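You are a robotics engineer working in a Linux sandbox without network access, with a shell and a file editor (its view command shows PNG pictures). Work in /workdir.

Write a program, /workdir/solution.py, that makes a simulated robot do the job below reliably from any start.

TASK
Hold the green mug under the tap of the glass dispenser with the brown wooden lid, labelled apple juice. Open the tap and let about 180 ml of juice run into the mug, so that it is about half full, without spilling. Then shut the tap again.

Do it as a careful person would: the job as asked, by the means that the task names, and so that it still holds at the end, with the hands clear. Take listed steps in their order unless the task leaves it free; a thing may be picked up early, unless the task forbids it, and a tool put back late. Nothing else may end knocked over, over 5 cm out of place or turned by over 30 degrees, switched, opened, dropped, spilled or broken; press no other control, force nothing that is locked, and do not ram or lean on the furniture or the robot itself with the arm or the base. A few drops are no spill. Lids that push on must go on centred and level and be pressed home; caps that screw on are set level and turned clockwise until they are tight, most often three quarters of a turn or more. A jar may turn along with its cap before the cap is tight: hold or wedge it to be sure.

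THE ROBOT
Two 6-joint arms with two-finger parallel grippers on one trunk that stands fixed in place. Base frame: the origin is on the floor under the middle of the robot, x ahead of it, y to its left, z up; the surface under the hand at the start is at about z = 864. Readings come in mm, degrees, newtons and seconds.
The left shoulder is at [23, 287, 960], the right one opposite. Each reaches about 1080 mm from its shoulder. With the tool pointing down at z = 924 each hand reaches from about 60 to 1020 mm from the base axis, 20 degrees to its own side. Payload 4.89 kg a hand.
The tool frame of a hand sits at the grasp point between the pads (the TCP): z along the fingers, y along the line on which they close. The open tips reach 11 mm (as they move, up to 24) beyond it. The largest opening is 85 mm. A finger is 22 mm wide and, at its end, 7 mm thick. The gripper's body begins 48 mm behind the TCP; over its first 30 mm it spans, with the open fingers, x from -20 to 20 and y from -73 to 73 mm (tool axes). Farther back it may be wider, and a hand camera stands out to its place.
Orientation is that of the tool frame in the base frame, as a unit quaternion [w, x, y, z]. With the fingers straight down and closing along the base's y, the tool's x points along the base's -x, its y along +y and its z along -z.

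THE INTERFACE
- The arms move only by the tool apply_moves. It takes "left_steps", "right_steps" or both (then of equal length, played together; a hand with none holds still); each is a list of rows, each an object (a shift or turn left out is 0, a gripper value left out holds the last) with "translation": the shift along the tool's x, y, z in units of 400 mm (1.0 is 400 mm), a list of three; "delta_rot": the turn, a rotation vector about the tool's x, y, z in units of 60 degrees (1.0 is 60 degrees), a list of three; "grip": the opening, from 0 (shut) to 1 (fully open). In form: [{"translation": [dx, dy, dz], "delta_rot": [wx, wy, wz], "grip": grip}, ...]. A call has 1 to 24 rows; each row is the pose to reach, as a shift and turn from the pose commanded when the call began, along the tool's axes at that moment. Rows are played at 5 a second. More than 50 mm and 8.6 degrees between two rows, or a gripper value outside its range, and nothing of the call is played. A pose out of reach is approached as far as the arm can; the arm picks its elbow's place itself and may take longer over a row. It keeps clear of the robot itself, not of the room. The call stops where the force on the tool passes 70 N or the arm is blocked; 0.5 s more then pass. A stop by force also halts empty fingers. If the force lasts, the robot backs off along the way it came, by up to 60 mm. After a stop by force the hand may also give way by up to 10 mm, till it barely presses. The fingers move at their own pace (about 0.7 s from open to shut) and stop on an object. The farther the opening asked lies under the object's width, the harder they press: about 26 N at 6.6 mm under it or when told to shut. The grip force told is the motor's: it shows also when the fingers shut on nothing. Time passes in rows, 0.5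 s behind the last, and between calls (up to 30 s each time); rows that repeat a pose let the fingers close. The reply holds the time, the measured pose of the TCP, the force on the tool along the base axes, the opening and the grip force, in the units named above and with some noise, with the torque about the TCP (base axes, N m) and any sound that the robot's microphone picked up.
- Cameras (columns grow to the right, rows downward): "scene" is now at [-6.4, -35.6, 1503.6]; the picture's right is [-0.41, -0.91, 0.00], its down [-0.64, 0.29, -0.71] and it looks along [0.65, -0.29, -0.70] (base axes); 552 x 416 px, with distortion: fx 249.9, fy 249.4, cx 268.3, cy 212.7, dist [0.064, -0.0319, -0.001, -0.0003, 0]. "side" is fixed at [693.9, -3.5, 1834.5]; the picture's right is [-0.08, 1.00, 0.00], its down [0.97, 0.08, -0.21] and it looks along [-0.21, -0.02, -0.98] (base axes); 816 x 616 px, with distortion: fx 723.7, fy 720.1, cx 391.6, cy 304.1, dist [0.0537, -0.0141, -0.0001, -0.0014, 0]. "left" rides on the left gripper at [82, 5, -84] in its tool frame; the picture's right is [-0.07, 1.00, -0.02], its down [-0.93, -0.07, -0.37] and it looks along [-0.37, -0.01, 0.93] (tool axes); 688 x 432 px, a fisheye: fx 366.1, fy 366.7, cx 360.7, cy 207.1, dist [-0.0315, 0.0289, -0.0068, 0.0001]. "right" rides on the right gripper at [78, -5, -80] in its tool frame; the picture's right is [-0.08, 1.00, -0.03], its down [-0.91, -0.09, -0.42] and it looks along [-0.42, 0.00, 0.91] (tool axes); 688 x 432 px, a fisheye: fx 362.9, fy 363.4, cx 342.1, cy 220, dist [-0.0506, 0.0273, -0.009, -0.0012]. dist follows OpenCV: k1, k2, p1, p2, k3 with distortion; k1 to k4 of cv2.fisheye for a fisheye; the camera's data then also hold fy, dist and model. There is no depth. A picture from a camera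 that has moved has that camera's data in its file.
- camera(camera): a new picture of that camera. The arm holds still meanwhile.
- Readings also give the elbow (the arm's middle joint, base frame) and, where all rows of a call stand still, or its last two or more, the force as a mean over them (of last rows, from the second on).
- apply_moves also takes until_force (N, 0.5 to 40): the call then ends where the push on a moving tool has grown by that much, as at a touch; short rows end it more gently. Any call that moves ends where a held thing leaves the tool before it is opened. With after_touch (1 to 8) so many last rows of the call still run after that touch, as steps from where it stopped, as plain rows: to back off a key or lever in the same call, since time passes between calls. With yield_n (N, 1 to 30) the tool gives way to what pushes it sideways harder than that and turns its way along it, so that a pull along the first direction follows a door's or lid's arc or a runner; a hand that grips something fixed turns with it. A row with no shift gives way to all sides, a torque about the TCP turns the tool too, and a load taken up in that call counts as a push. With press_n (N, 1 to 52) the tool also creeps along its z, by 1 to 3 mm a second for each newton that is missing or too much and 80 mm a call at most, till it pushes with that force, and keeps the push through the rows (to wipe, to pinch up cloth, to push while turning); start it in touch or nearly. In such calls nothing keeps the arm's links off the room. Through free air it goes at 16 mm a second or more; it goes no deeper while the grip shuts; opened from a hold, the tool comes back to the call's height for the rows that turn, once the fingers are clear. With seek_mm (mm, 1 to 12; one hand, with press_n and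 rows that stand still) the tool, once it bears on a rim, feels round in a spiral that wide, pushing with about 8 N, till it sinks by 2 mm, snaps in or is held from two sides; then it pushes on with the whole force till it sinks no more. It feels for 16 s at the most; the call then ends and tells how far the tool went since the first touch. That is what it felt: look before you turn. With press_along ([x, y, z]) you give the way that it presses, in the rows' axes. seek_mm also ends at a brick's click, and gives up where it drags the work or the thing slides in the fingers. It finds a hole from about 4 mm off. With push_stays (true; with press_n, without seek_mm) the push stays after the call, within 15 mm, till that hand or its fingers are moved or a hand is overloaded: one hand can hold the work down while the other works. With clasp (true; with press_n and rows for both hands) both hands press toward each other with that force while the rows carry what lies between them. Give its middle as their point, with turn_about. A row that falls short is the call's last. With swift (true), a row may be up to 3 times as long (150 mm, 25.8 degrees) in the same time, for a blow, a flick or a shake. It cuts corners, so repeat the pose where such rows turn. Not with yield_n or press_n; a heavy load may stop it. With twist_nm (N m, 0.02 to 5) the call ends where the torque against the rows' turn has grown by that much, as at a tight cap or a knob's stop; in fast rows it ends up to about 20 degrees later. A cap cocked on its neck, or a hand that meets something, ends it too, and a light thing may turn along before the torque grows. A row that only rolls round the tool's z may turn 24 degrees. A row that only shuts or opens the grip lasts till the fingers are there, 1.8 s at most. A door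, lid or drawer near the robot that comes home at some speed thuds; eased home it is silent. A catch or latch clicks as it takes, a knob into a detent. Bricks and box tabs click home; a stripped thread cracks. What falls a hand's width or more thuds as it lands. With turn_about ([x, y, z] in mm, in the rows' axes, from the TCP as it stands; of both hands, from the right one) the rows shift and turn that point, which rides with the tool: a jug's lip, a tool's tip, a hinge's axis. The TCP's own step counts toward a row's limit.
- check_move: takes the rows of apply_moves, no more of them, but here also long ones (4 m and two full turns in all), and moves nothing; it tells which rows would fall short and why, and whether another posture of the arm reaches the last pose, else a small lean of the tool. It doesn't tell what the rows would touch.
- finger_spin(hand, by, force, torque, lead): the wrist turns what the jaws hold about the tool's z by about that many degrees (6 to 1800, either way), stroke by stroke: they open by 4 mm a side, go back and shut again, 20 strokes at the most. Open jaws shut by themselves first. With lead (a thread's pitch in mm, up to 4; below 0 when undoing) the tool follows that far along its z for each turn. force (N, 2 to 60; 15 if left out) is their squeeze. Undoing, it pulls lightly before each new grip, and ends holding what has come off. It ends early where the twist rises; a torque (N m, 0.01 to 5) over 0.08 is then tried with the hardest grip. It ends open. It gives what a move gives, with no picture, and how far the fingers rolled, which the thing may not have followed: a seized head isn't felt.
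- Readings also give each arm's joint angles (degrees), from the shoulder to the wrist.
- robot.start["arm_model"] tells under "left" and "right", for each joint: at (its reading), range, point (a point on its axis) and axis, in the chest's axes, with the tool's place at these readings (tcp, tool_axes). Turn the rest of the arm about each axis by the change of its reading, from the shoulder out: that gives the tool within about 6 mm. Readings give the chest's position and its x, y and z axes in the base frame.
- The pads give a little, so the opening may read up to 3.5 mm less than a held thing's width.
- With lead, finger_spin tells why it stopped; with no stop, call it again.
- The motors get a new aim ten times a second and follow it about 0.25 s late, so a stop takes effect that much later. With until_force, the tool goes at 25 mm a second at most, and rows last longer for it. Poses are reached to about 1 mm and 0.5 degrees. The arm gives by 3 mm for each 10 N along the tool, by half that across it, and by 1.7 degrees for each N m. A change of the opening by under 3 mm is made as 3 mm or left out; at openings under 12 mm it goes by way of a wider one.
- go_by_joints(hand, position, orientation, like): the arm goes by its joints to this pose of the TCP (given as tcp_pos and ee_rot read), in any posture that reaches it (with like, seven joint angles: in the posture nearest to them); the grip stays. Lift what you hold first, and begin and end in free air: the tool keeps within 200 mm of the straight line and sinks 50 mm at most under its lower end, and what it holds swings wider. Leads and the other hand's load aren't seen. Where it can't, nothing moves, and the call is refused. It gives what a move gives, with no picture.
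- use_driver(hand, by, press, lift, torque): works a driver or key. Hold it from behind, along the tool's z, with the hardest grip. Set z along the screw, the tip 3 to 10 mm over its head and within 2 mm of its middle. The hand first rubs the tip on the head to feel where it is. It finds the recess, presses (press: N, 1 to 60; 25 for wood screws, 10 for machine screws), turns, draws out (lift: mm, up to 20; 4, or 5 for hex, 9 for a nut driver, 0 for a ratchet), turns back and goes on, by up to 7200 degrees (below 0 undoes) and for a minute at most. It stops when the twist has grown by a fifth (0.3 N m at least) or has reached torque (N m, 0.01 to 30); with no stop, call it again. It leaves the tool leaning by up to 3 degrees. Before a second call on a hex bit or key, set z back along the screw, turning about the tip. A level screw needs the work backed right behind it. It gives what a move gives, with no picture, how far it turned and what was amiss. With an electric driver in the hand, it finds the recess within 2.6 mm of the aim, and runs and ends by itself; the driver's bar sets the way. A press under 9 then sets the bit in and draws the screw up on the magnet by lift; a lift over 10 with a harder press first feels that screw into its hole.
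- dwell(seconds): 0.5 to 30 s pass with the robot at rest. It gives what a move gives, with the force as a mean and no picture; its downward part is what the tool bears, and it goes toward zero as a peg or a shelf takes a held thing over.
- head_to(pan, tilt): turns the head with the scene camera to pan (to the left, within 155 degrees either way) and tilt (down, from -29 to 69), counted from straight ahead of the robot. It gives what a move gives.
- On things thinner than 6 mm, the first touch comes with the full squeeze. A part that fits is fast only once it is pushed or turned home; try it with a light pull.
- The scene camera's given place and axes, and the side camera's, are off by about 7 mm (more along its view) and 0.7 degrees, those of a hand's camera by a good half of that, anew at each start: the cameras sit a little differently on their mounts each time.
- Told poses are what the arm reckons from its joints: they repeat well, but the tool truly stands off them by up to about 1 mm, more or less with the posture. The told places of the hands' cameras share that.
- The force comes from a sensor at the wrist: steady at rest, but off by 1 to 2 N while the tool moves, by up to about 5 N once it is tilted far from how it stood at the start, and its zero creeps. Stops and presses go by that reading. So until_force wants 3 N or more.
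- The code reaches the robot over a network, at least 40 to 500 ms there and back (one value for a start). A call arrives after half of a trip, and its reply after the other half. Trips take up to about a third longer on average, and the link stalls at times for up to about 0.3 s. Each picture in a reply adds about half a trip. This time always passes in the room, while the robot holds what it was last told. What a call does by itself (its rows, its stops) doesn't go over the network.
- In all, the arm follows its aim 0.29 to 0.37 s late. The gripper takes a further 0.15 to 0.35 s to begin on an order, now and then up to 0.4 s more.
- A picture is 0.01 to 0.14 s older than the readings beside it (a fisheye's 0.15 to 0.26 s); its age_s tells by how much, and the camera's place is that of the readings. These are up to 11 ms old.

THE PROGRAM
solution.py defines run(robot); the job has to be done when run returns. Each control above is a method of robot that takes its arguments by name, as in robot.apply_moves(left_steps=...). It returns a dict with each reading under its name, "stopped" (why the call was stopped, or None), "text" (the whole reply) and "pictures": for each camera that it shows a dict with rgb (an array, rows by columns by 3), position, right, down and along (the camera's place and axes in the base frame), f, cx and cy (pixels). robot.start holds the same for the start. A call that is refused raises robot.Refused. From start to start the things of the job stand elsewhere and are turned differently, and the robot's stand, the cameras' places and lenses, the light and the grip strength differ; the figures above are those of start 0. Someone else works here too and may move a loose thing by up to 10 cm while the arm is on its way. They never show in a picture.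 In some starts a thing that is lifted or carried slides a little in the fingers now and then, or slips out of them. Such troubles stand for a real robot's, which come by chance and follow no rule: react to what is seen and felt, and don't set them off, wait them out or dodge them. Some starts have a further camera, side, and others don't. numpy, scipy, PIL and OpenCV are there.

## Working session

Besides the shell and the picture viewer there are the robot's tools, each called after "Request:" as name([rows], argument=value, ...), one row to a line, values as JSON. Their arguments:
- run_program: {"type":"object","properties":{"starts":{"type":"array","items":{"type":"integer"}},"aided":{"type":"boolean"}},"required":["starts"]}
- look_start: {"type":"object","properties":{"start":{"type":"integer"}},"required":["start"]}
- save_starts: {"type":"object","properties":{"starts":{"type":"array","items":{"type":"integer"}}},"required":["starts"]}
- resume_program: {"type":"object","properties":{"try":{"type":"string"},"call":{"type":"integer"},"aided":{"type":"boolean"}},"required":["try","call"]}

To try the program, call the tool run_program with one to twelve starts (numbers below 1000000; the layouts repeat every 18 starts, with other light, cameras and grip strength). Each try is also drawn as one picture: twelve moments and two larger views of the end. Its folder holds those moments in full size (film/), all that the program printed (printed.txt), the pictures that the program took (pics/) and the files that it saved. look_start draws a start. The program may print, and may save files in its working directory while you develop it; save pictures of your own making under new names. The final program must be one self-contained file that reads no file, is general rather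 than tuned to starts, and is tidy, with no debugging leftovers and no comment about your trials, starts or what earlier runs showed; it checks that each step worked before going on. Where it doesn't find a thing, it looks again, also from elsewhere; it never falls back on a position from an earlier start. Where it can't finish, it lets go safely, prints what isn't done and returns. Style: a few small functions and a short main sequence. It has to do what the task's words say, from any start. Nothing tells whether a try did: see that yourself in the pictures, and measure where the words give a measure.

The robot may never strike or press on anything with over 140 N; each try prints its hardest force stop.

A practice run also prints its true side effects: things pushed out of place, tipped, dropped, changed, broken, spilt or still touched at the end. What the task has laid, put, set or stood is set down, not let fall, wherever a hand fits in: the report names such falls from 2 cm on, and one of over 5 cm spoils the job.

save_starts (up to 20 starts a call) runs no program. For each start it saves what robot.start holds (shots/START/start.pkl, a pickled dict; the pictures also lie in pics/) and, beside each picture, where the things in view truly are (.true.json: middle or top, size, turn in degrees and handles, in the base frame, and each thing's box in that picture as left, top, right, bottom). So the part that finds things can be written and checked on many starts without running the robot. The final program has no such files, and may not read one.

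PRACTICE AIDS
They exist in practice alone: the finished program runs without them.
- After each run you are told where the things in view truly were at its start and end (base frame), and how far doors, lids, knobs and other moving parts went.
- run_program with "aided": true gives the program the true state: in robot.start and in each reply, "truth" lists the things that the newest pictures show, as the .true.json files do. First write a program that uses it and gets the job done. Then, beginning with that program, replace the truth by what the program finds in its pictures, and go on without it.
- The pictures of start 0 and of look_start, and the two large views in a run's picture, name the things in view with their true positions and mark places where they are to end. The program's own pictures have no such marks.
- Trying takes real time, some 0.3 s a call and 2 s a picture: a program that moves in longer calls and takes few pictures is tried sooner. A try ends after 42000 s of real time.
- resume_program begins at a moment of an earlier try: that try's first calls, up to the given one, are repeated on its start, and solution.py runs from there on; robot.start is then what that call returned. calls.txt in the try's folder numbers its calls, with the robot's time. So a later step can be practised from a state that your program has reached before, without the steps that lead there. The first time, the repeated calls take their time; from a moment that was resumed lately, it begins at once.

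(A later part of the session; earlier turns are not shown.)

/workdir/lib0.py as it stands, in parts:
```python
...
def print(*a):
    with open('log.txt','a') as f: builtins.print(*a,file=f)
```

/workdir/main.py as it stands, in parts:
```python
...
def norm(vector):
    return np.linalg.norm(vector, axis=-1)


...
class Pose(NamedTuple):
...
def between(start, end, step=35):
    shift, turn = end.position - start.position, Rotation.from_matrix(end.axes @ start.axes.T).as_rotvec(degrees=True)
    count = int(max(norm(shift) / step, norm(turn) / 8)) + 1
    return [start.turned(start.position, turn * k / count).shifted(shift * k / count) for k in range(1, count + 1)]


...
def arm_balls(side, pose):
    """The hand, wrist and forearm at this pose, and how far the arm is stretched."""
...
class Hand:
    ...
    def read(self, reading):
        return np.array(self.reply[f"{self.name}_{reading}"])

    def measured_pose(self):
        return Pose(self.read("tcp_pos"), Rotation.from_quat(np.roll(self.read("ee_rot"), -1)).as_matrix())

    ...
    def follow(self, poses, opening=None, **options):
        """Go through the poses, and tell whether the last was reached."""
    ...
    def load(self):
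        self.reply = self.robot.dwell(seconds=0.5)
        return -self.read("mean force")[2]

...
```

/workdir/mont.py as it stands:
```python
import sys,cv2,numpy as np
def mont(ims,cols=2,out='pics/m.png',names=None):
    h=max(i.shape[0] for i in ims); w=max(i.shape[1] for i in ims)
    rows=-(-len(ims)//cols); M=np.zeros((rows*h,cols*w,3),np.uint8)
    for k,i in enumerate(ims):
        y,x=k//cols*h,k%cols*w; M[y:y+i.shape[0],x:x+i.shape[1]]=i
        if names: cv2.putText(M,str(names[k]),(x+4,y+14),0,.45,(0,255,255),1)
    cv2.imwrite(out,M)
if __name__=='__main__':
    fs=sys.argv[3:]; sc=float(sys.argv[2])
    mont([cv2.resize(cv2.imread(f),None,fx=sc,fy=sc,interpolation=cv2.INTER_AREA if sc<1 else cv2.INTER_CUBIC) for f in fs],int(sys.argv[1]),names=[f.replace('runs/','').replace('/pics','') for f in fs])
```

Request:
run_program(starts=[402,403,404,405,406,407,408,409,410,411,412,413])

```text
start 402: the program ran to its end; ended at 152 s after 86 calls; force stops 0; side effects: none; picture: runs/030_start402/film.png
truly, at the start (base frame, mm): mug middle [798.0, 185.0, 912.0], turned 97.0 degrees; juice glass middle [684.0, 232.0, 916.0], turned 177.0 degrees
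truly, at the end (base frame, mm): mug middle [892.0, 16.0, 912.0], turned 26.0 degrees
truly, parts that move: juice dispenser tap turns from 0 (shut) to 60 (open) degrees: 0 at the start, 0 to 23.8 on the way, 0 at the end; granola dispenser crank turns from 0 (shut) to 360 (open) degrees: 0 at the start, 0 to 0 on the way, 0 at the end; maple syrup pump slides from 0 (shut) to 13 (open) mm: -0 at the start, -0 to -0 on the way, -0 at the end; water filter tap turns from 0 (shut) to 60 (open) degrees: 0 at the start, 0 to 0 on the way, 0 at the end; buffet top drawer slides from 0 (shut) to 380 (open) mm: 74.2 at the start, 74.2 to 74.2 on the way, 74.2 at the end
Done: about 178 ml are in the mug, the tap is shut.

start 403: the program ran to its end; ended at 240 s after 140 calls; force stops 0; side effects: mug tipped; picture: runs/030_start403/film.png
truly, at the start (base frame, mm): mug middle [392.0, -83.0, 905.0], turned -112.0 degrees; filter upper tank middle [590.0, 297.0, 1189.0], turned -119.0 degrees; juice dispenser tap middle [595.0, 91.0, 1066.0], turned to 0.0 degrees (shut 0.0, open 60.0); juice dispenser lid middle [671.0, 19.0, 1231.0], turned -133.0 degrees; water filter tap middle [494.0, 350.0, 1066.0], turned to 0.0 degrees (shut 0.0, open 60.0); water filter middle [566.0, 310.0, 998.0], turned -119.0 degrees; juice dispenser middle [652.0, 37.0, 1038.0], turned -133.0 degrees; juice glass middle [352.0, 172.0, 909.0], turned 127.0 degrees; juice glass middle [371.0, 69.0, 909.0], turned -177.0 degrees; mini cherry jam middle [432.0, -246.0, 885.0], turned -15.0 degrees; mini cherry jam middle [404.0, -288.0, 885.0], turned -16.0 degrees; granola dispenser lid middle [773.0, -305.0, 1360.0], turned -83.0 degrees
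truly, at the end (base frame, mm): mug middle [448.0, -43.0, 888.0], turned 160.0 degrees; filter upper tank middle [590.0, 297.0, 1189.0], turned -119.0 degrees; water filter tap middle [494.0, 350.0, 1066.0], turned to 0.0 degrees (shut 0.0, open 60.0); water filter middle [566.0, 310.0, 998.0], turned -119.0 degrees; granola dispenser lid middle [773.0, -305.0, 1360.0], turned -83.0 degrees; juice dispenser tap middle [595.0, 91.0, 1066.0], turned to 0.0 degrees (shut 0.0, open 60.0); granola dispenser crank middle [698.0, -313.0, 1052.0], turned to 0.0 degrees (shut 0.0, open 360.0); water jug middle [355.0, 467.0, 944.0], turned -133.0 degrees; juice dispenser lid middle [671.0, 19.0, 1231.0], turned -133.0 degrees; mini cherry jam middle [404.0, -288.0, 885.0], turned -16.0 degrees; mini apricot jam middle [464.0, -327.0, 885.0], turned -32.0 degrees; mini cherry jam middle [432.0, -246.0, 885.0], turned -15.0 degrees; juice glass middle [352.0, 172.0, 909.0], turned 127.0 degrees
truly, parts that move: juice dispenser tap turns from 0 (shut) to 60 (open) degrees: 0 at the start, 0 to 0 on the way, 0 at the end; water filter tap turns from 0 (shut) to 60 (open) degrees: 0 at the start, 0 to 0 on the way, 0 at the end; granola dispenser crank turns from 0 (shut) to 360 (open) degrees: 0 at the start, 0 to 0 on the way, 0 at the end; maple syrup pump slides from 0 (shut) to 13 (open) mm: -0 at the start, -0 to -0 on the way, -0 at the end; buffet top drawer slides from 0 (shut) to 380 (open) mm: 0 at the start, 0 to 0 on the way, 0 at the end
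Setback: the mug was not seen standing where it was expected.
Setback: the mug was not seen standing where it was expected.
Setback: the mug was not seen standing where it was expected.
Not done: no juice is in the mug.

start 404: the program ran to its end; ended at 186 s after 97 calls; force stops 0; side effects: none; picture: runs/030_start404/film.png
truly, at the start (base frame, mm): mug middle [375.0, -75.0, 913.0], turned 147.0 degrees; juice dispenser tap middle [569.0, 15.0, 1074.0], turned to 0.0 degrees (shut 0.0, open 60.0); water filter tap middle [520.0, 292.0, 1074.0], turned to 0.0 degrees (shut 0.0, open 60.0); filter upper tank middle [627.0, 264.0, 1197.0], turned -104.0 degrees; juice dispenser lid middle [671.0, -10.0, 1239.0], turned -104.0 degrees; water filter middle [600.0, 271.0, 1006.0], turned -104.0 degrees; juice dispenser middle [645.0, -3.0, 1046.0], turned -104.0 degrees; juice glass middle [360.0, 154.0, 917.0], turned 131.0 degrees; juice glass middle [362.0, 47.0, 917.0], turned -145.0 degrees; granola dispenser crank middle [638.0, -354.0, 1060.0], turned to 0.0 degrees (shut 0.0, open 360.0); granola dispenser lid middle [714.0, -354.0, 1368.0], turned -90.0 degrees; mini cherry jam middle [406.0, -267.0, 892.0], turned -71.0 degrees; mini cherry jam middle [355.0, -267.0, 892.0], turned -72.0 degrees; maple syrup pump middle [760.0, -187.0, 1043.0], slid to -0.0 (shut 0.0, open 13.0); mini apricot jam middle [406.0, -339.0, 892.0], turned -106.0 degrees; mini apricot jam middle [356.0, -339.0, 892.0], turned -88.0 degrees
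truly, at the end (base frame, mm): mug middle [546.0, 22.0, 913.0], turned 62.0 degrees; water filter tap middle [520.0, 292.0, 1074.0], turned to 0.0 degrees (shut 0.0, open 60.0); filter upper tank middle [627.0, 264.0, 1197.0], turned -104.0 degrees; granola dispenser lid middle [714.0, -354.0, 1368.0], turned -90.0 degrees; granola dispenser crank middle [638.0, -354.0, 1060.0], turned to 0.0 degrees (shut 0.0, open 360.0); water filter middle [600.0, 271.0, 1006.0], turned -104.0 degrees; water jug middle [344.0, 471.0, 952.0], turned -146.0 degrees; mini apricot jam middle [356.0, -339.0, 892.0], turned -88.0 degrees; mini apricot jam middle [406.0, -339.0, 892.0], turned -106.0 degrees; mini cherry jam middle [406.0, -267.0, 892.0], turned -71.0 degrees; mini cherry jam middle [355.0, -267.0, 892.0], turned -72.0 degrees; juice dispenser lid middle [671.0, -10.0, 1239.0], turned -103.0 degrees; juice dispenser tap middle [569.0, 13.0, 1074.0], turned to -0.0 degrees (shut 0.0, open 60.0); mini honey middle [356.0, -408.0, 892.0], turned -64.0 degrees; mini honey middle [408.0, -408.0, 892.0], turned -102.0 degrees; corn flakes dispenser lid middle [713.0, -604.0, 1368.0], turned -90.0 degrees
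truly, parts that move: juice dispenser tap turns from 0 (shut) to 60 (open) degrees: 0 at the start, 0 to 23.9 on the way, -0 at the end; water filter tap turns from 0 (shut) to 60 (open) degrees: 0 at the start, 0 to 0 on the way, 0 at the end; granola dispenser crank turns from 0 (shut) to 360 (open) degrees: 0 at the start, 0 to 0 on the way, 0 at the end; maple syrup pump slides from 0 (shut) to 13 (open) mm: -0 at the start, -0 to -0 on the way, -0 at the end; buffet top drawer slides from 0 (shut) to 380 (open) mm: 46.6 at the start, 46.6 to 46.6 on the way, 46.6 at the end
Done: about 192 ml are in the mug, the tap is shut.

start 405: the program ran to its end; ended at 144 s after 85 calls; force stops 0; side effects: none; picture: runs/030_start405/film.png
truly, at the start (base frame, mm): mug middle [450.0, -17.0, 910.0], turned 19.0 degrees; water filter tap middle [620.0, 344.0, 1071.0], turned to 0.0 degrees (shut 0.0, open 60.0); juice glass middle [470.0, 157.0, 914.0], turned 132.0 degrees; juice dispenser tap middle [679.0, 9.0, 1071.0], turned to 0.0 degrees (shut 0.0, open 60.0); filter upper tank middle [721.0, 300.0, 1195.0], turned -114.0 degrees; juice glass middle [476.0, 277.0, 914.0], turned -148.0 degrees; juice dispenser lid middle [758.0, -59.0, 1236.0], turned -131.0 degrees; mini cherry jam middle [509.0, -243.0, 889.0], turned -75.0 degrees
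truly, at the end (base frame, mm): mug middle [657.0, 25.0, 910.0], turned 33.0 degrees; water filter tap middle [620.0, 344.0, 1071.0], turned to 0.0 degrees (shut 0.0, open 60.0); filter upper tank middle [721.0, 300.0, 1195.0], turned -114.0 degrees; water jug middle [486.0, 426.0, 949.0], turned -139.0 degrees; juice glass middle [476.0, 277.0, 914.0], turned -148.0 degrees; water filter middle [696.0, 311.0, 1003.0], turned -114.0 degrees; mini apricot jam middle [506.0, -315.0, 889.0], turned -91.0 degrees
truly, parts that move: water filter tap turns from 0 (shut) to 60 (open) degrees: 0 at the start, 0 to 0 on the way, 0 at the end; juice dispenser tap turns from 0 (shut) to 60 (open) degrees: 0 at the start, 0 to 26 on the way, 0 at the end; maple syrup pump slides from 0 (shut) to 13 (open) mm: -0 at the start, -0 to -0 on the way, -0 at the end; granola dispenser crank turns from 0 (shut) to 360 (open) degrees: 0 at the start, 0 to 0 on the way, 0 at the end; buffet top drawer slides from 0 (shut) to 380 (open) mm: 0 at the start, 0 to 0 on the way, 0 at the end
Done: about 167 ml are in the mug, the tap is shut.

start 406: the program ran to its end; ended at 157 s after 84 calls; force stops 0; side effects: none; picture: runs/030_start406/film.png
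truly, at the start (base frame, mm): mug middle [448.0, 150.0, 913.0], turned 63.0 degrees; water filter tap middle [599.0, 509.0, 1075.0], turned to 0.0 degrees (shut 0.0, open 60.0); mini cherry jam middle [461.0, 4.0, 894.0], turned -62.0 degrees; mini apricot jam middle [474.0, -67.0, 894.0], turned -79.0 degrees; mini cherry jam middle [511.0, 13.0, 894.0], turned -62.0 degrees; mini apricot jam middle [523.0, -58.0, 894.0], turned -96.0 degrees; mini honey middle [486.0, -135.0, 894.0], turned -54.0 degrees; filter upper tank middle [668.0, 595.0, 1198.0], turned -39.0 degrees; mini honey middle [537.0, -126.0, 894.0], turned -92.0 degrees; juice dispenser lid middle [733.0, 248.0, 1239.0], turned -23.0 degrees; jam tray middle [517.0, -94.0, 877.0], turned -79.0 degrees; juice glass middle [421.0, 371.0, 917.0], turned -168.0 degrees; mini plum jam middle [501.0, -204.0, 894.0], turned -78.0 degrees; juice dispenser tap middle [692.0, 151.0, 1075.0], turned to 0.0 degrees (shut 0.0, open 60.0); juice glass middle [401.0, 478.0, 917.0], turned 132.0 degrees; mini plum jam middle [552.0, -195.0, 894.0], turned -66.0 degrees
truly, at the end (base frame, mm): mug middle [682.0, 135.0, 913.0], turned 58.0 degrees; juice dispenser lid middle [734.0, 243.0, 1239.0], turned -20.0 degrees; water filter tap middle [599.0, 509.0, 1075.0], turned to 0.0 degrees (shut 0.0, open 60.0); juice glass middle [421.0, 371.0, 917.0], turned -168.0 degrees; filter upper tank middle [668.0, 595.0, 1198.0], turned -39.0 degrees; juice dispenser tap middle [694.0, 148.0, 1075.0], turned to 0.0 degrees (shut 0.0, open 60.0); juice dispenser middle [724.0, 221.0, 1047.0], turned -22.0 degrees; juice glass middle [401.0, 478.0, 917.0], turned 132.0 degrees
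truly, parts that move: water filter tap turns from 0 (shut) to 60 (open) degrees: 0 at the start, 0 to 0 on the way, 0 at the end; juice dispenser tap turns from 0 (shut) to 60 (open) degrees: 0 at the start, 0 to 24.8 on the way, 0 at the end; granola dispenser crank turns from 0 (shut) to 360 (open) degrees: 0 at the start, 0 to 0 on the way, -0 at the end; maple syrup pump slides from 0 (shut) to 13 (open) mm: -0 at the start, -0 to -0 on the way, -0 at the end; buffet top drawer slides from 0 (shut) to 380 (open) mm: 0 at the start, 0 to 0 on the way, 0 at the end
Done: about 180 ml are in the mug, the tap is shut.

start 407: the program ran to its end; ended at 178 s after 83 calls; force stops 0; side effects: none; picture: runs/030_start407/film.png
truly, at the start (base frame, mm): mug middle [867.0, 123.0, 904.0], turned 131.0 degrees; mini plum jam middle [526.0, -317.0, 884.0], turned -156.0 degrees; mini honey middle [591.0, -287.0, 884.0], turned -132.0 degrees; mini plum jam middle [546.0, -365.0, 884.0], turned -143.0 degrees; mini honey middle [610.0, -336.0, 884.0], turned -170.0 degrees; mini apricot jam middle [654.0, -262.0, 884.0], turned -156.0 degrees
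truly, at the end (base frame, mm): mug middle [900.0, -118.0, 904.0], turned 140.0 degrees
truly, parts that move: juice dispenser tap turns from 0 (shut) to 60 (open) degrees: 0 at the start, 0 to 23.3 on the way, 0 at the end; granola dispenser crank turns from 0 (shut) to 360 (open) degrees: 0 at the start, 0 to 0 on the way, 0 at the end; maple syrup pump slides from 0 (shut) to 13 (open) mm: -0 at the start, -0 to -0 on the way, -0 at the end; water filter tap turns from 0 (shut) to 60 (open) degrees: 0 at the start, 0 to 0 on the way, 0 at the end; buffet top drawer slides from 0 (shut) to 380 (open) mm: 0 at the start, 0 to 0 on the way, 0 at the end
Done: about 190 ml are in the mug, the tap is shut.

start 408: the program ran to its end; ended at 170 s after 92 calls; force stops 0; side effects: none; picture: runs/030_start408/film.png
truly, at the start (base frame, mm): mug middle [437.0, -208.0, 911.0], turned 145.0 degrees; water filter tap middle [600.0, 138.0, 1072.0], turned to 0.0 degrees (shut 0.0, open 60.0); juice glass middle [402.0, 15.0, 915.0], turned -172.0 degrees; juice glass middle [385.0, -84.0, 915.0], turned -174.0 degrees; juice dispenser tap middle [584.0, -201.0, 1072.0], turned to 0.0 degrees (shut 0.0, open 60.0); filter upper tank middle [703.0, 99.0, 1196.0], turned -111.0 degrees; water jug middle [440.0, 228.0, 950.0], turned -145.0 degrees; juice dispenser lid middle [675.0, -253.0, 1237.0], turned -120.0 degrees; water filter middle [677.0, 109.0, 1005.0], turned -111.0 degrees; granola dispenser crank middle [625.0, -604.0, 1059.0], turned to 0.0 degrees (shut 0.0, open 360.0); granola dispenser lid middle [700.0, -611.0, 1367.0], turned -95.0 degrees; mini cherry jam middle [379.0, -407.0, 891.0], turned -74.0 degrees; mini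 cherry jam middle [430.0, -409.0, 891.0], turned -74.0 degrees; mini apricot jam middle [378.0, -479.0, 891.0], turned -90.0 degrees; mini apricot jam middle [428.0, -480.0, 891.0], turned -108.0 degrees; juice dispenser middle [652.0, -240.0, 1045.0], turned -120.0 degrees
truly, at the end (base frame, mm): mug middle [561.0, -185.0, 911.0], turned 62.0 degrees; juice dispenser lid middle [673.0, -253.0, 1237.0], turned -120.0 degrees; juice dispenser tap middle [583.0, -201.0, 1072.0], turned to -0.0 degrees (shut 0.0, open 60.0); water filter tap middle [600.0, 138.0, 1072.0], turned to 0.0 degrees (shut 0.0, open 60.0); juice dispenser middle [651.0, -240.0, 1045.0], turned -120.0 degrees; water jug middle [440.0, 228.0, 950.0], turned -145.0 degrees; filter upper tank middle [703.0, 99.0, 1196.0], turned -111.0 degrees; granola dispenser lid middle [700.0, -611.0, 1367.0], turned -95.0 degrees; mini cherry jam middle [377.0, -410.0, 891.0], turned -72.0 degrees; mini cherry jam middle [430.0, -411.0, 891.0], turned -75.0 degrees; coffee mill lid middle [817.0, 313.0, 1227.0], turned -95.0 degrees
truly, parts that move: water filter tap turns from 0 (shut) to 60 (open) degrees: 0 at the start, 0 to 0 on the way, 0 at the end; juice dispenser tap turns from 0 (shut) to 60 (open) degrees: 0 at the start, 0 to 21.4 on the way, -0 at the end; granola dispenser crank turns from 0 (shut) to 360 (open) degrees: 0 at the start, 0 to 0 on the way, 0 at the end; maple syrup pump slides from 0 (shut) to 13 (open) mm: -0 at the start, -0 to -0 on the way, -0 at the end; buffet top drawer slides from 0 (shut) to 380 (open) mm: -0 at the start, -0 to -0 on the way, -0 at the end
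Done: about 179 ml are in the mug, the tap is shut.

start 409: the program ran to its end; ended at 141 s after 74 calls; force stops 0; side effects: none; picture: runs/030_start409/film.png
truly, at the start (base frame, mm): mug middle [454.0, 94.0, 898.0], turned 130.0 degrees; filter upper tank middle [671.0, 345.0, 1183.0], turned -131.0 degrees; granola dispenser crank middle [702.0, -310.0, 1046.0], turned to 0.0 degrees (shut 0.0, open 360.0); water filter tap middle [587.0, 417.0, 1059.0], turned to 0.0 degrees (shut 0.0, open 60.0); granola dispenser lid middle [777.0, -305.0, 1354.0], turned -86.0 degrees; water filter middle [650.0, 363.0, 991.0], turned -131.0 degrees; mini apricot jam middle [504.0, -272.0, 877.0], turned -64.0 degrees; mini apricot jam middle [467.0, -305.0, 877.0], turned -47.0 degrees; mini honey middle [551.0, -323.0, 877.0], turned -60.0 degrees; mini honey middle [512.0, -357.0, 877.0], turned -22.0 degrees; mini cherry jam middle [456.0, -218.0, 877.0], turned -30.0 degrees; mini cherry jam middle [418.0, -252.0, 877.0], turned -30.0 degrees; jam tray middle [517.0, -306.0, 862.0], turned -48.0 degrees; mini plum jam middle [600.0, -373.0, 877.0], turned -34.0 degrees; mini plum jam middle [561.0, -408.0, 877.0], turned -47.0 degrees; juice dispenser tap middle [610.0, 43.0, 1059.0], turned to 0.0 degrees (shut 0.0, open 60.0)
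truly, at the end (base frame, mm): mug middle [580.0, 46.0, 898.0], turned 91.0 degrees; filter upper tank middle [671.0, 345.0, 1183.0], turned -131.0 degrees; water filter tap middle [587.0, 417.0, 1059.0], turned to 0.0 degrees (shut 0.0, open 60.0); granola dispenser lid middle [777.0, -305.0, 1354.0], turned -86.0 degrees; water filter middle [650.0, 363.0, 991.0], turned -131.0 degrees; granola dispenser crank middle [702.0, -310.0, 1046.0], turned to 0.0 degrees (shut 0.0, open 360.0); juice glass middle [380.0, 312.0, 902.0], turned -134.0 degrees; water jug middle [396.0, 486.0, 937.0], turned -136.0 degrees; juice glass middle [388.0, 204.0, 902.0], turned -133.0 degrees; juice dispenser tap middle [610.0, 42.0, 1059.0], turned to 0.0 degrees (shut 0.0, open 60.0); juice dispenser lid middle [713.0, 42.0, 1224.0], turned -88.0 degrees; mini cherry jam middle [418.0, -252.0, 877.0], turned -30.0 degrees
truly, parts that move: granola dispenser crank turns from 0 (shut) to 360 (open) degrees: 0 at the start, 0 to 0 on the way, 0 at the end; water filter tap turns from 0 (shut) to 60 (open) degrees: 0 at the start, 0 to 0 on the way, 0 at the end; juice dispenser tap turns from 0 (shut) to 60 (open) degrees: 0 at the start, 0 to 25 on the way, 0 at the end; maple syrup pump slides from 0 (shut) to 13 (open) mm: -0 at the start, -0 to -0 on the way, -0 at the end; buffet top drawer slides from 0 (shut) to 380 (open) mm: 0 at the start, 0 to 0 on the way, 0 at the end
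Done: about 177 ml are in the mug, the tap is shut.

start 410: the program ran to its end; ended at 116 s after 71 calls; force stops 0; side effects: none; picture: runs/030_start410/film.png
truly, at the start (base frame, mm): mug middle [449.0, 20.0, 911.0], turned -52.0 degrees; water filter tap middle [633.0, 322.0, 1073.0], turned to 0.0 degrees (shut 0.0, open 60.0); juice dispenser lid middle [686.0, 45.0, 1237.0], turned -43.0 degrees; juice dispenser tap middle [614.0, -32.0, 1073.0], turned to 0.0 degrees (shut 0.0, open 60.0); filter upper tank middle [742.0, 327.0, 1196.0], turned -87.0 degrees; juice glass middle [412.0, 238.0, 915.0], turned -157.0 degrees; juice dispenser middle [667.0, 25.0, 1045.0], turned -43.0 degrees; juice glass middle [396.0, 329.0, 915.0], turned -133.0 degrees; water filter middle [715.0, 326.0, 1005.0], turned -87.0 degrees; granola dispenser crank middle [658.0, -338.0, 1059.0], turned to 0.0 degrees (shut 0.0, open 360.0); mini cherry jam middle [501.0, -240.0, 892.0], turned -106.0 degrees; mini apricot jam middle [461.0, -300.0, 892.0], turned -123.0 degrees; granola dispenser lid middle [734.0, -340.0, 1367.0], turned -92.0 degrees; mini honey middle [421.0, -356.0, 892.0], turned -99.0 degrees; mini cherry jam middle [543.0, -268.0, 892.0], turned -106.0 degrees; mini apricot jam middle [502.0, -328.0, 892.0], turned -141.0 degrees
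truly, at the end (base frame, mm): mug middle [576.0, -60.0, 911.0], turned -109.0 degrees; water filter tap middle [633.0, 322.0, 1073.0], turned to 0.0 degrees (shut 0.0, open 60.0); granola dispenser lid middle [734.0, -340.0, 1367.0], turned -92.0 degrees; granola dispenser crank middle [658.0, -338.0, 1059.0], turned to 0.0 degrees (shut 0.0, open 360.0); filter upper tank middle [742.0, 327.0, 1196.0], turned -87.0 degrees; juice glass middle [396.0, 329.0, 915.0], turned -133.0 degrees; juice dispenser lid middle [686.0, 48.0, 1237.0], turned -41.0 degrees; juice glass middle [412.0, 238.0, 915.0], turned -157.0 degrees; mini honey middle [421.0, -356.0, 892.0], turned -99.0 degrees; mini apricot jam middle [461.0, -300.0, 892.0], turned -123.0 degrees; mini plum jam middle [384.0, -416.0, 892.0], turned -123.0 degrees; mini honey middle [464.0, -386.0, 892.0], turned -137.0 degrees; corn flakes dispenser lid middle [727.0, -590.0, 1367.0], turned -92.0 degrees; mini apricot jam middle [502.0, -328.0, 892.0], turned -141.0 degrees; juice dispenser tap middle [615.0, -31.0, 1073.0], turned to 0.0 degrees (shut 0.0, open 60.0); mini plum jam middle [426.0, -445.0, 892.0], turned -110.0 degrees
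truly, parts that move: water filter tap turns from 0 (shut) to 60 (open) degrees: 0 at the start, 0 to 0 on the way, 0 at the end; juice dispenser tap turns from 0 (shut) to 60 (open) degrees: 0 at the start, 0 to 25.1 on the way, 0 at the end; granola dispenser crank turns from 0 (shut) to 360 (open) degrees: 0 at the start, 0 to 0 on the way, 0 at the end; maple syrup pump slides from 0 (shut) to 13 (open) mm: -0 at the start, -0 to -0 on the way, -0 at the end; buffet top drawer slides from 0 (shut) to 380 (open) mm: 29.7 at the start, 29.7 to 29.7 on the way, 29.7 at the end
Done: about 172 ml are in the mug, the tap is shut.

start 411: the program ran to its end; ended at 94 s after 50 calls; force stops 0; side effects: mug tipped; picture: runs/030_start411/film.png
truly, at the start (base frame, mm): mug middle [432.0, 150.0, 907.0], turned 6.0 degrees; juice dispenser lid middle [650.0, 304.0, 1233.0], turned -28.0 degrees; water filter tap middle [510.0, 570.0, 1069.0], turned to 0.0 degrees (shut 0.0, open 60.0); filter upper tank middle [617.0, 595.0, 1192.0], turned -77.0 degrees; juice dispenser middle [638.0, 280.0, 1041.0], turned -28.0 degrees; mini apricot jam middle [390.0, -63.0, 887.0], turned -67.0 degrees; mini cherry jam middle [363.0, 4.0, 887.0], turned -51.0 degrees; mini apricot jam middle [437.0, -45.0, 887.0], turned -85.0 degrees; granola dispenser crank middle [658.0, -76.0, 1055.0], turned to 0.0 degrees (shut 0.0, open 360.0); mini cherry jam middle [410.0, 22.0, 887.0], turned -50.0 degrees; juice dispenser tap middle [601.0, 211.0, 1069.0], turned to 0.0 degrees (shut 0.0, open 60.0); mini honey middle [414.0, -127.0, 887.0], turned -43.0 degrees; water filter middle [590.0, 589.0, 1001.0], turned -77.0 degrees; mini honey middle [463.0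, -109.0, 887.0], turned -81.0 degrees; jam tray middle [437.0, -82.0, 871.0], turned -68.0 degrees; mini plum jam middle [443.0, -192.0, 887.0], turned -67.0 degrees
truly, at the end (base frame, mm): mug middle [346.0, 164.0, 898.0], turned 4.0 degrees; juice dispenser lid middle [650.0, 304.0, 1233.0], turned -28.0 degrees; juice dispenser tap middle [601.0, 211.0, 1069.0], turned to 0.0 degrees (shut 0.0, open 60.0); corn flakes dispenser lid middle [748.0, -321.0, 1363.0], turned -87.0 degrees; juice dispenser middle [638.0, 280.0, 1041.0], turned -28.0 degrees; water filter tap middle [510.0, 570.0, 1069.0], turned to 0.0 degrees (shut 0.0, open 60.0); filter upper tank middle [617.0, 595.0, 1192.0], turned -77.0 degrees; corn flakes dispenser crank middle [673.0, -326.0, 1055.0], turned to 0.0 degrees (shut 0.0, open 360.0); juice glass middle [403.0, 369.0, 911.0], turned 150.0 degrees; granola dispenser lid middle [734.0, -72.0, 1363.0], turned -87.0 degrees; cereal bowl middle [452.0, -389.0, 892.0], turned -177.0 degrees; juice glass middle [398.0, 480.0, 911.0], turned -168.0 degrees
truly, parts that move: water filter tap turns from 0 (shut) to 60 (open) degrees: 0 at the start, 0 to 0 on the way, 0 at the end; granola dispenser crank turns from 0 (shut) to 360 (open) degrees: 0 at the start, 0 to 0 on the way, 0 at the end; juice dispenser tap turns from 0 (shut) to 60 (open) degrees: 0 at the start, 0 to 0 on the way, 0 at the end; corn flakes dispenser crank turns from 0 (shut) to 360 (open) degrees: 0 at the start, 0 to 0 on the way, 0 at the end; maple syrup pump slides from 0 (shut) to 13 (open) mm: -0 at the start, -0 to -0 on the way, -0 at the end
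Setback: the mug was not seen standing where it was expected.
Setback: the upright mug and the juice dispenser were not both found.
Setback: the upright mug and the juice dispenser were not both found.
Not done: no juice is in the mug.

start 412: the program ran to its end; ended at 176 s after 84 calls; force stops 0; side effects: none; picture: runs/030_start412/film.png
truly, at the start (base frame, mm): mug middle [908.0, -24.0, 899.0], turned -141.0 degrees; water jug middle [586.0, 363.0, 938.0], turned -99.0 degrees; juice glass middle [689.0, 146.0, 903.0], turned -168.0 degrees
truly, at the end (base frame, mm): mug middle [985.0, 169.0, 899.0], turned -90.0 degrees; water jug middle [586.0, 363.0, 938.0], turned -99.0 degrees
truly, parts that move: water filter tap turns from 0 (shut) to 60 (open) degrees: 0 at the start, 0 to 0 on the way, 0 at the end; juice dispenser tap turns from 0 (shut) to 60 (open) degrees: 0 at the start, 0 to 25.9 on the way, 0 at the end; maple syrup pump slides from 0 (shut) to 13 (open) mm: -0 at the start, -0 to -0 on the way, -0 at the end; buffet top drawer slides from 0 (shut) to 380 (open) mm: 0 at the start, 0 to 0 on the way, 0 at the end
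Done: about 181 ml are in the mug, the tap is shut.

start 413: the program ran to its end; ended at 132 s after 66 calls; force stops 0; side effects: none; picture: runs/030_start413/film.png
truly, at the start (base frame, mm): mug middle [359.0, -46.0, 900.0], turned 117.0 degrees; juice dispenser tap middle [598.0, 5.0, 1062.0], turned to 0.0 degrees (shut 0.0, open 60.0); juice dispenser lid middle [699.0, -23.0, 1226.0], turned -105.0 degrees; filter upper tank middle [671.0, 252.0, 1185.0], turned -119.0 degrees; water filter tap middle [575.0, 305.0, 1062.0], turned to 0.0 degrees (shut 0.0, open 60.0); granola dispenser lid middle [774.0, -353.0, 1356.0], turned -87.0 degrees; granola dispenser crank middle [698.0, -356.0, 1048.0], turned to 0.0 degrees (shut 0.0, open 360.0); juice glass middle [501.0, 108.0, 904.0], turned -133.0 degrees; mini cherry jam middle [421.0, -268.0, 880.0], turned -43.0 degrees; juice dispenser middle [674.0, -16.0, 1034.0], turned -105.0 degrees; mini cherry jam middle [466.0, -243.0, 880.0], turned -43.0 degrees; water filter middle [647.0, 265.0, 994.0], turned -119.0 degrees; juice glass middle [495.0, 208.0, 904.0], turned 143.0 degrees; mini apricot jam middle [457.0, -330.0, 880.0], turned -60.0 degrees; mini apricot jam middle [501.0, -306.0, 880.0], turned -77.0 degrees; mini honey middle [489.0, -391.0, 880.0], turned -35.0 degrees
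truly, at the end (base frame, mm): mug middle [583.0, 10.0, 900.0], turned 40.0 degrees; water filter tap middle [575.0, 305.0, 1062.0], turned to 0.0 degrees (shut 0.0, open 60.0); filter upper tank middle [671.0, 252.0, 1185.0], turned -119.0 degrees; granola dispenser lid middle [774.0, -353.0, 1356.0], turned -87.0 degrees; water filter middle [647.0, 265.0, 994.0], turned -119.0 degrees; water jug middle [408.0, 446.0, 940.0], turned -137.0 degrees; granola dispenser crank middle [698.0, -356.0, 1048.0], turned to 0.0 degrees (shut 0.0, open 360.0); mini cherry jam middle [421.0, -268.0, 880.0], turned -43.0 degrees; mini apricot jam middle [457.0, -330.0, 880.0], turned -60.0 degrees; juice dispenser lid middle [699.0, -22.0, 1226.0], turned -102.0 degrees
truly, parts that move: juice dispenser tap turns from 0 (shut) to 60 (open) degrees: 0 at the start, 0 to 26.1 on the way, 0 at the end; water filter tap turns from 0 (shut) to 60 (open) degrees: 0 at the start, 0 to 0 on the way, 0 at the end; granola dispenser crank turns from 0 (shut) to 360 (open) degrees: 0 at the start, 0 to 0 on the way, 0 at the end; maple syrup pump slides from 0 (shut) to 13 (open) mm: -0 at the start, -0 to -0 on the way, -0 at the end; buffet top drawer slides from 0 (shut) to 380 (open) mm: 0 at the start, 0 to 0 on the way, 0 at the end
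Done: about 169 ml are in the mug, the tap is shut.
```

```bash
cd /workdir && for s in 403 411; do ls runs/030_start$s/pics/*.png | grep -v /000_ | xargs -n1 basename | head -14 | tr '\n' ' '; echo; ls runs/030_start$s/film | tr '\n' ' '; echo; done; python3 mont.py 4 0.6 $(ls runs/030_start403/pics/*.png | grep -v "/000_" | sed -n '3,10p') $(ls runs/030_start411/pics/*.png | grep -v "/000_" | sed -n '3,10p'); sed -n 8,30p runs/030_start403/calls.txt | tr '\n' ';'
```

```text
003_left.png 007_right.png 010_scene.png 014_left.png 018_left.png 023_right.png 027_right.png 031_right.png 034_right.png 045_right.png 048_right.png 052_right.png 056_right.png 060_right.png 
00_0s.png 01_12s.png 02_32s.png 03_48s.png 04_69s.png 05_89s.png 06_100s.png 07_122s.png 08_148s.png 09_174s.png 10_207s.png 11_240s.png 
003_left.png 007_right.png 009_scene.png 013_right.png 016_right.png 021_left.png 025_left.png 029_left.png 032_left.png 036_left.png 039_left.png 043_scene.png 046_scene.png 049_scene.png 
00_0s.png 01_11s.png 02_29s.png 03_44s.png 04_57s.png 05_63s.png 06_68s.png 07_73s.png 08_78s.png 09_89s.png 10_94s.png 11_94s.png 
8 12.0 s camera;9 19.7 s apply_moves;10 21.0 s dwell;11 21.2 s camera;12 23.8 s apply_moves;13 25.1 s dwell;14 25.3 s camera;15 29.5 s apply_moves;16 32.4 s apply_moves;17 33.6 s dwell;18 33.9 s camera;19 37.4 s apply_moves;20 38.7 s dwell;21 38.9 s camera;22 42.0 s apply_moves;23 43.3 s dwell;24 43.5 s camera;25 46.9 s apply_moves;26 48.1 s dwell;27 48.4 s camera;28 50.1 s apply_moves;29 54.1 s apply_moves;30 55.3 s apply_moves;xargs: basename: terminated by signal 13
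xargs: basename: terminated by signal 13
```

View /workdir/pics/m.png

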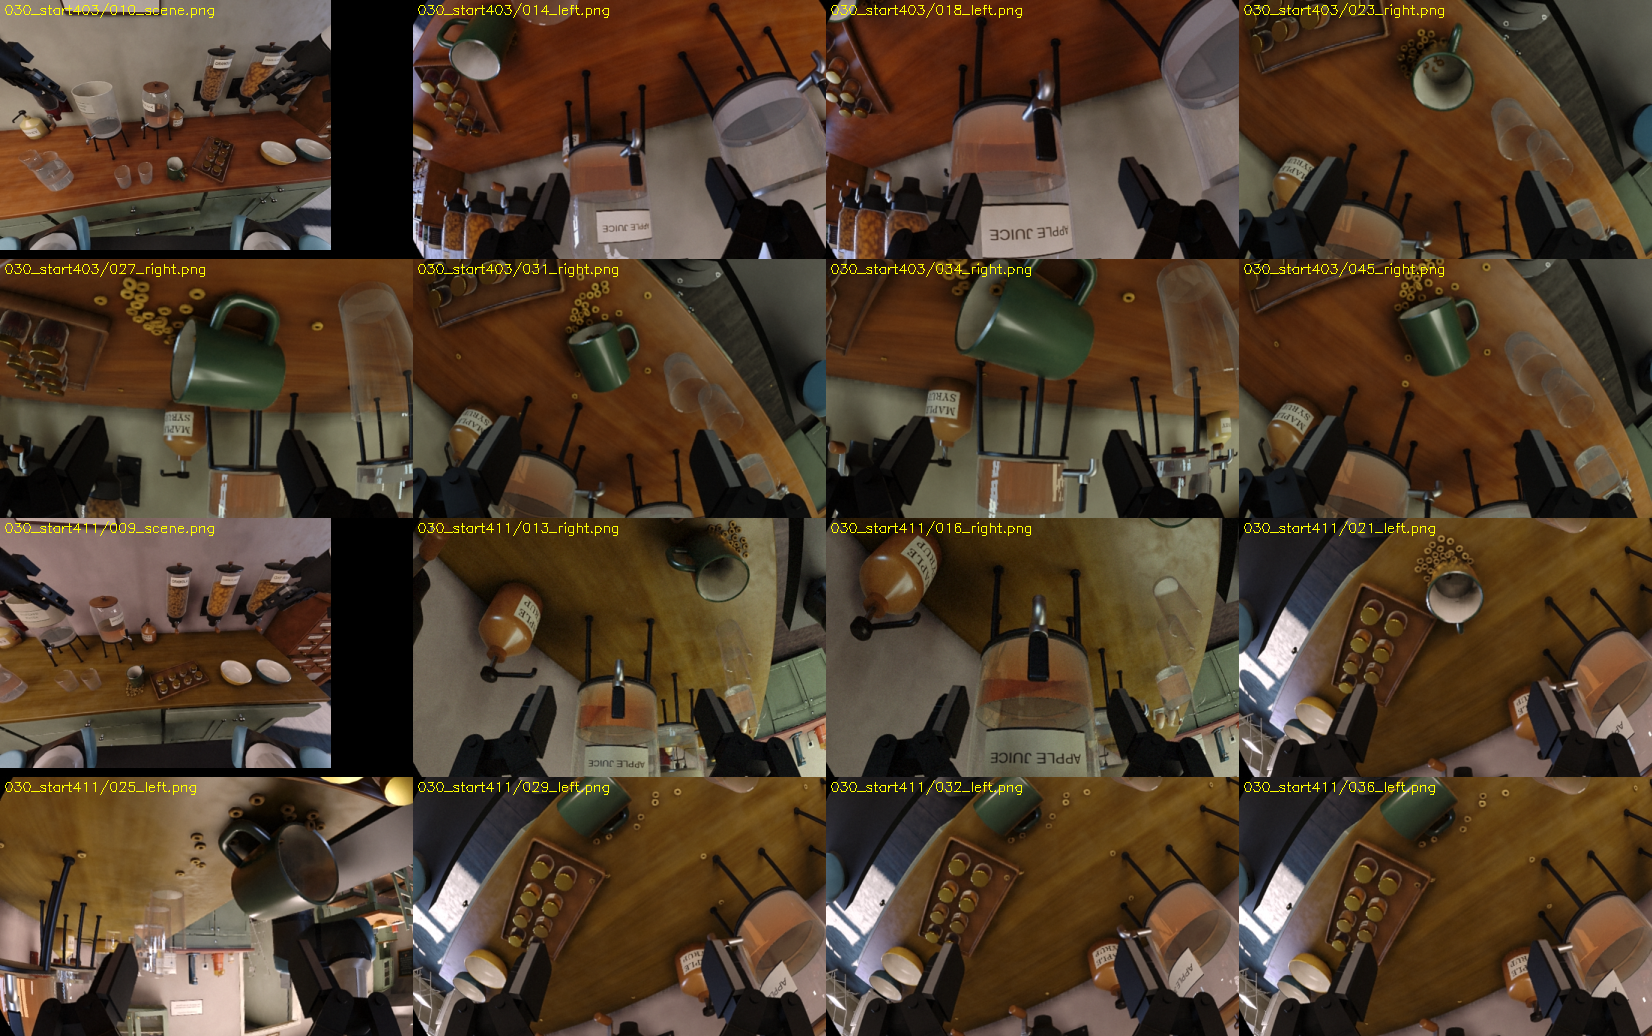

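```bash
cd /workdir && cp main.py main_v5.py && python3 - <<'EOF'
import json
for s,ns in ((403,('023_right','027_right')),(411,('021_left','025_left'))):
    for n in ns: j=json.load(open(f'runs/030_start{s}/pics/{n}.json')); print(s,n,j['position'],j['along'])
EOF
sed -n 14,22p runs/030_start411/calls.txt | tr '\n' ';'
python3 - <<'EOF'
import json
cams={s:[json.load(open(f'/workdir/runs/030_start{s}/pics/{n}.json')) for n in ns] for s,ns in ((403,('023_right','027_right')),(411,('021_left','025_left')))}
open('/workdir/solution.py','w').write(open('/workdir/main.py').read()+f'''

CAMS = {cams!r}
def run(robot):
    np.set_printoptions(suppress=True, precision=1)
    s = 403 if robot.start["right_tcp_pos"][2] < 1290 else 411
    h = Hand.__new__(Hand); h.robot, h.side = robot, -1 if s == 403 else 1; h.name = "left" if h.side > 0 else "right"
    h.reply = robot.start; h.pose = h.measured_pose()
    (pa, Ra), (pb, Rb) = [(np.array(c["position"]), Rotation.from_matrix(np.array([c["right"], c["down"], c["along"]]).T).as_matrix()) for c in CAMS[s]]
    R = Rb @ Ra.T; end = Pose(pb + R @ (h.pose.position - pa), R @ h.pose.axes)
    for pose in between(h.pose, end, 22):
        h.follow([pose])
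        r = robot.camera(camera="scene"); r2 = robot.camera(camera=h.name)
        m = [t for t in r["truth"] + r2["truth"] if t["name"] == "mug"]
        if m:
            a = arm_balls(h.side, pose)[0]; c = np.array(m[0]["centre"])
            print(pose.position, h.read("contact_force"), "mug", c, m[0]["tilt"], "nearest arm surface to mug middle", (norm(a[:, :3] - c) - a[:, 3]).min().round())
''')
EOF
```

```text
403 023_right [321.1, -152.9, 1240.5] [0.3341, 0.4072, -0.8501]
403 027_right [231.5, -65.0, 988.7] [0.9562, 0.0138, -0.2924]
411 021_left [313.6, 220.0, 1254.6] [0.4522, -0.3311, -0.8282]
411 025_left [492.1, 0.8, 986.3] [-0.4165, 0.8725, -0.2555]
14 23.4 s camera;15 28.8 s apply_moves;16 30.9 s apply_moves;17 32.0 s dwell;18 32.0 s camera;19 37.8 s apply_moves;20 38.9 s dwell;21 38.9 s camera;22 44.2 s apply_moves;
```

Request:
resume_program(try="030_start403", call=18, aided=true)

```text
start 403: the program ran to its end; ended at 50 s after 27 calls; force stops 0; side effects: mug tipped; picture: runs/031_start403/film.png
truly, at the start (base frame, mm): mug middle [392.0, -83.0, 905.0], turned -112.0 degrees; filter upper tank middle [590.0, 297.0, 1189.0], turned -119.0 degrees; juice dispenser tap middle [595.0, 91.0, 1066.0], turned to 0.0 degrees (shut 0.0, open 60.0); juice dispenser lid middle [671.0, 19.0, 1231.0], turned -133.0 degrees; water filter tap middle [494.0, 350.0, 1066.0], turned to 0.0 degrees (shut 0.0, open 60.0); water filter middle [566.0, 310.0, 998.0], turned -119.0 degrees; juice dispenser middle [652.0, 37.0, 1038.0], turned -133.0 degrees; juice glass middle [352.0, 172.0, 909.0], turned 127.0 degrees; juice glass middle [371.0, 69.0, 909.0], turned -177.0 degrees; mini cherry jam middle [432.0, -246.0, 885.0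], turned -15.0 degrees; mini cherry jam middle [404.0, -288.0, 885.0], turned -16.0 degrees; granola dispenser lid middle [773.0, -305.0, 1360.0], turned -83.0 degrees
truly, at the end (base frame, mm): mug middle [427.0, -26.0, 888.0], turned 147.0 degrees; juice glass middle [371.0, 69.0, 909.0], turned -177.0 degrees; mini cherry jam middle [432.0, -246.0, 885.0], turned -15.0 degrees; mini cherry jam middle [404.0, -288.0, 885.0], turned -16.0 degrees; juice glass middle [352.0, 172.0, 909.0], turned 127.0 degrees; filter upper tank middle [590.0, 297.0, 1189.0], turned -119.0 degrees; mini apricot jam middle [492.0, -285.0, 885.0], turned -50.0 degrees; water filter tap middle [494.0, 350.0, 1066.0], turned to 0.0 degrees (shut 0.0, open 60.0); mini apricot jam middle [464.0, -327.0, 885.0], turned -32.0 degrees; juice dispenser tap middle [595.0, 91.0, 1066.0], turned to 0.0 degrees (shut 0.0, open 60.0); jam tray middle [513.0, -315.0, 868.0], turned -33.0 degrees; mini honey middle [550.0, -323.0, 885.0], turned -46.0 degrees; juice dispenser middle [652.0, 37.0, 1038.0], turned -133.0 degrees; water filter middle [566.0, 310.0, 998.0], turned -119.0 degrees; mini honey middle [521.0, -366.0, 885.0], turned -8.0 degrees; mini plum jam middle [610.0, -359.0, 885.0], turned -19.0 degrees
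truly, parts that move: juice dispenser tap turns from 0 (shut) to 60 (open) degrees: 0 at the start, 0 to 0 on the way, 0 at the end; water filter tap turns from 0 (shut) to 60 (open) degrees: 0 at the start, 0 to 0 on the way, 0 at the end; granola dispenser crank turns from 0 (shut) to 360 (open) degrees: 0 at the start, 0 to 0 on the way, 0 at the end; maple syrup pump slides from 0 (shut) to 13 (open) mm: -0 at the start, -0 to -0 on the way, -0 at the end
[ 377.2  -93.5 1144.1] [-0.4 -0.4  0.4] mug [392. -83. 905.] 0 nearest arm surface to mug middle 229.0
[ 373.   -90.8 1124.3] [-1.  -0.2  0.2] mug [392. -83. 905.] 0 nearest arm surface to mug middle 210.0
[ 368.9  -88.1 1104.5] [-0.8 -0.8  0.1] mug [392. -83. 905.] 0 nearest arm surface to mug middle 191.0
[ 364.7  -85.4 1084.7] [-1.3 -0.1  0.5] mug [392. -83. 905.] 0 nearest arm surface to mug middle 173.0
[ 360.6  -82.7 1064.9] [-1.3  0.1  0.4] mug [392. -83. 905.] 0 nearest arm surface to mug middle 155.0
[ 356.4  -80.  1045.1] [-1.6 -0.1 -0.2] mug [392. -83. 905.] 0 nearest arm surface to mug middle 138.0
[ 352.3  -77.3 1025.3] [-1.7 -0.6 -0.1] mug [392. -83. 905.] 0 nearest arm surface to mug middle 120.0
[ 348.1  -74.6 1005.5] [-2.1  0.3 -0.1] mug [392. -83. 905.] 0 nearest arm surface to mug middle 103.0
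[344.  -71.9 985.8] [-2.6  0.3 -0.1] mug [445. -38. 896.] 88 nearest arm surface to mug middle 120.0
```

```bash
cd /workdir && cp main.py solution.py; grep -l "TRUE mug.* \(8[0-9]\|9[0-9]\)$" runs/*/log.txt; for f in $(grep -l "TRUE mug.* \(8[0-9]\|9[0-9]\)$" runs/*/log.txt); do d=$(dirname $f); echo $d; grep -B1 "TRUE mug" $f | grep -v "^--" | paste - - | cut -c1-90 | head -12; ls $d/pics/*.png | grep -v /000_ | sed 's/.*\///' | tr '\n' ' '; echo; done; ls runs/030_start403/pics/*.png runs/030_start411/pics/*.png | grep -v /000_ | sed 's/.*\///' | tr '\n' ' '
```

```text
runs/014_start8/log.txt
runs/016_start34/log.txt
runs/017_start34/log.txt
runs/019_start15/log.txt
runs/014_start8
3 camera left	   TRUE mug [383.7 -85.4 958. ] 112.0 0
6 camera right	   TRUE mug [383.7 -85.4 958. ] 112.0 0
8 camera scene	   TRUE mug [383.7 -85.4 958. ] 112.0 0
11 camera left	   TRUE mug [383.7 -85.4 958. ] 112.0 0
14 camera left	   TRUE mug [383.7 -85.4 958. ] 112.0 0
18 camera right	   TRUE mug [383.7 -85.4 958. ] 112.0 0
21 camera right	   TRUE mug [ 395.6 -144.8  949. ] 92.0 89
24 camera right	   TRUE mug [ 395.6 -144.8  949. ] 92.0 89
003_left.png 007_right.png 009_scene.png 013_left.png 016_left.png 021_right.png 025_right.png 029_right.png 
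runs/016_start34
3 camera left	   TRUE mug [920.6 -18.9 944. ] -176.0 0
6 camera right	   TRUE mug [920.6 -18.9 944. ] -176.0 0
8 camera scene	   TRUE mug [920.6 -18.9 944. ] -176.0 0
11 camera right	   TRUE mug [920.6 -18.9 944. ] -176.0 0
14 camera right	   TRUE mug [920.6 -18.9 944. ] -176.0 0
27 camera right	   TRUE mug [930.2   9.9 935. ] -126.0 89
003_left.png 007_right.png 009_scene.png 013_right.png 017_right.png 034_right.png 
runs/017_start34
3 camera left	   TRUE mug [920.6 -18.9 944. ] -176.0 0
6 camera right	   TRUE mug [920.6 -18.9 944. ] -176.0 0
8 camera scene	   TRUE mug [920.6 -18.9 944. ] -176.0 0
11 camera right	   TRUE mug [920.6 -18.9 944. ] -176.0 0
15 camera right	   TRUE mug [993.4  39.4 935. ] -165.0 89
28 camera right	   TRUE mug [982.   74.6 955. ] -112.0 91
35 camera right	   TRUE mug [983.8  76.6 935. ] -107.0 89
48 camera right	   TRUE mug [978.6 110.4 935. ] -75.0 89
003_left.png 007_right.png 009_scene.png 013_right.png 018_right.png 035_right.png 044_right.png 061_right.png 
runs/019_start15
3 camera left	   TRUE mug [418.7 153.6 952. ] -29.0 0
6 camera right	   TRUE mug [418.7 153.6 952. ] -29.0 0
8 camera scene	   TRUE mug [418.7 153.6 952. ] -29.0 0
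11 camera right	   TRUE mug [418.7 153.6 952. ] -29.0 0
14 camera right	   TRUE mug [418.7 153.6 952. ] -29.0 0
18 camera left	   TRUE mug [418.7 153.6 952. ] -29.0 0
21 camera left	   TRUE mug [360.7 192.5 936. ] -115.0 89
24 camera left	   TRUE mug [360.7 192.5 936. ] -115.0 89
27 camera scene	   TRUE mug [360.7 192.5 936. ] -115.0 89
29 camera scene	   TRUE mug [360.7 192.5 936. ] -115.0 89
31 camera scene	   TRUE mug [360.7 192.5 936. ] -115.0 89
33 camera scene	   TRUE mug [360.7 192.5 936. ] -115.0 89
003_left.png 007_right.png 009_scene.png 013_right.png 016_right.png 021_left.png 025_left.png 029_left.png 033_scene.png 035_scene.png 038_scene.png 041_scene.png 044_scene.png 047_scene.png 050_scene.png 053_scene.png 
003_left.png 007_right.png 010_scene.png 014_left.png 018_left.png 023_right.png 027_right.png 031_right.png 034_right.png 045_right.png 048_right.png 052_right.png 056_right.png 060_right.png 063_right.png 067_right.png 071_right.png 074_right.png 078_scene.png 082_left.png 085_left.png 090_right.png 094_right.png 097_right.png 101_right.png 104_right.png 108_right.png 111_right.png 115_right.png 118_right.png 122_right.png 125_scene.png 128_left.png 132_left.png 137_right.png 140_right.png 143_right.png 147_right.png 150_right.png 153_right.png 157_right.png 160_right.png 163_right.png 167_right.png 003_left.png 007_right.png 009_scene.png 013_right.png 016_right.png 021_left.png 025_left.png 029_left.png 032_left.png 036_left.png 039_left.png 043_scene.png 046_scene.png 049_scene.png 052_scene.png 054_scene.png 056_scene.png 059_scene.png 062_scene.png 
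```

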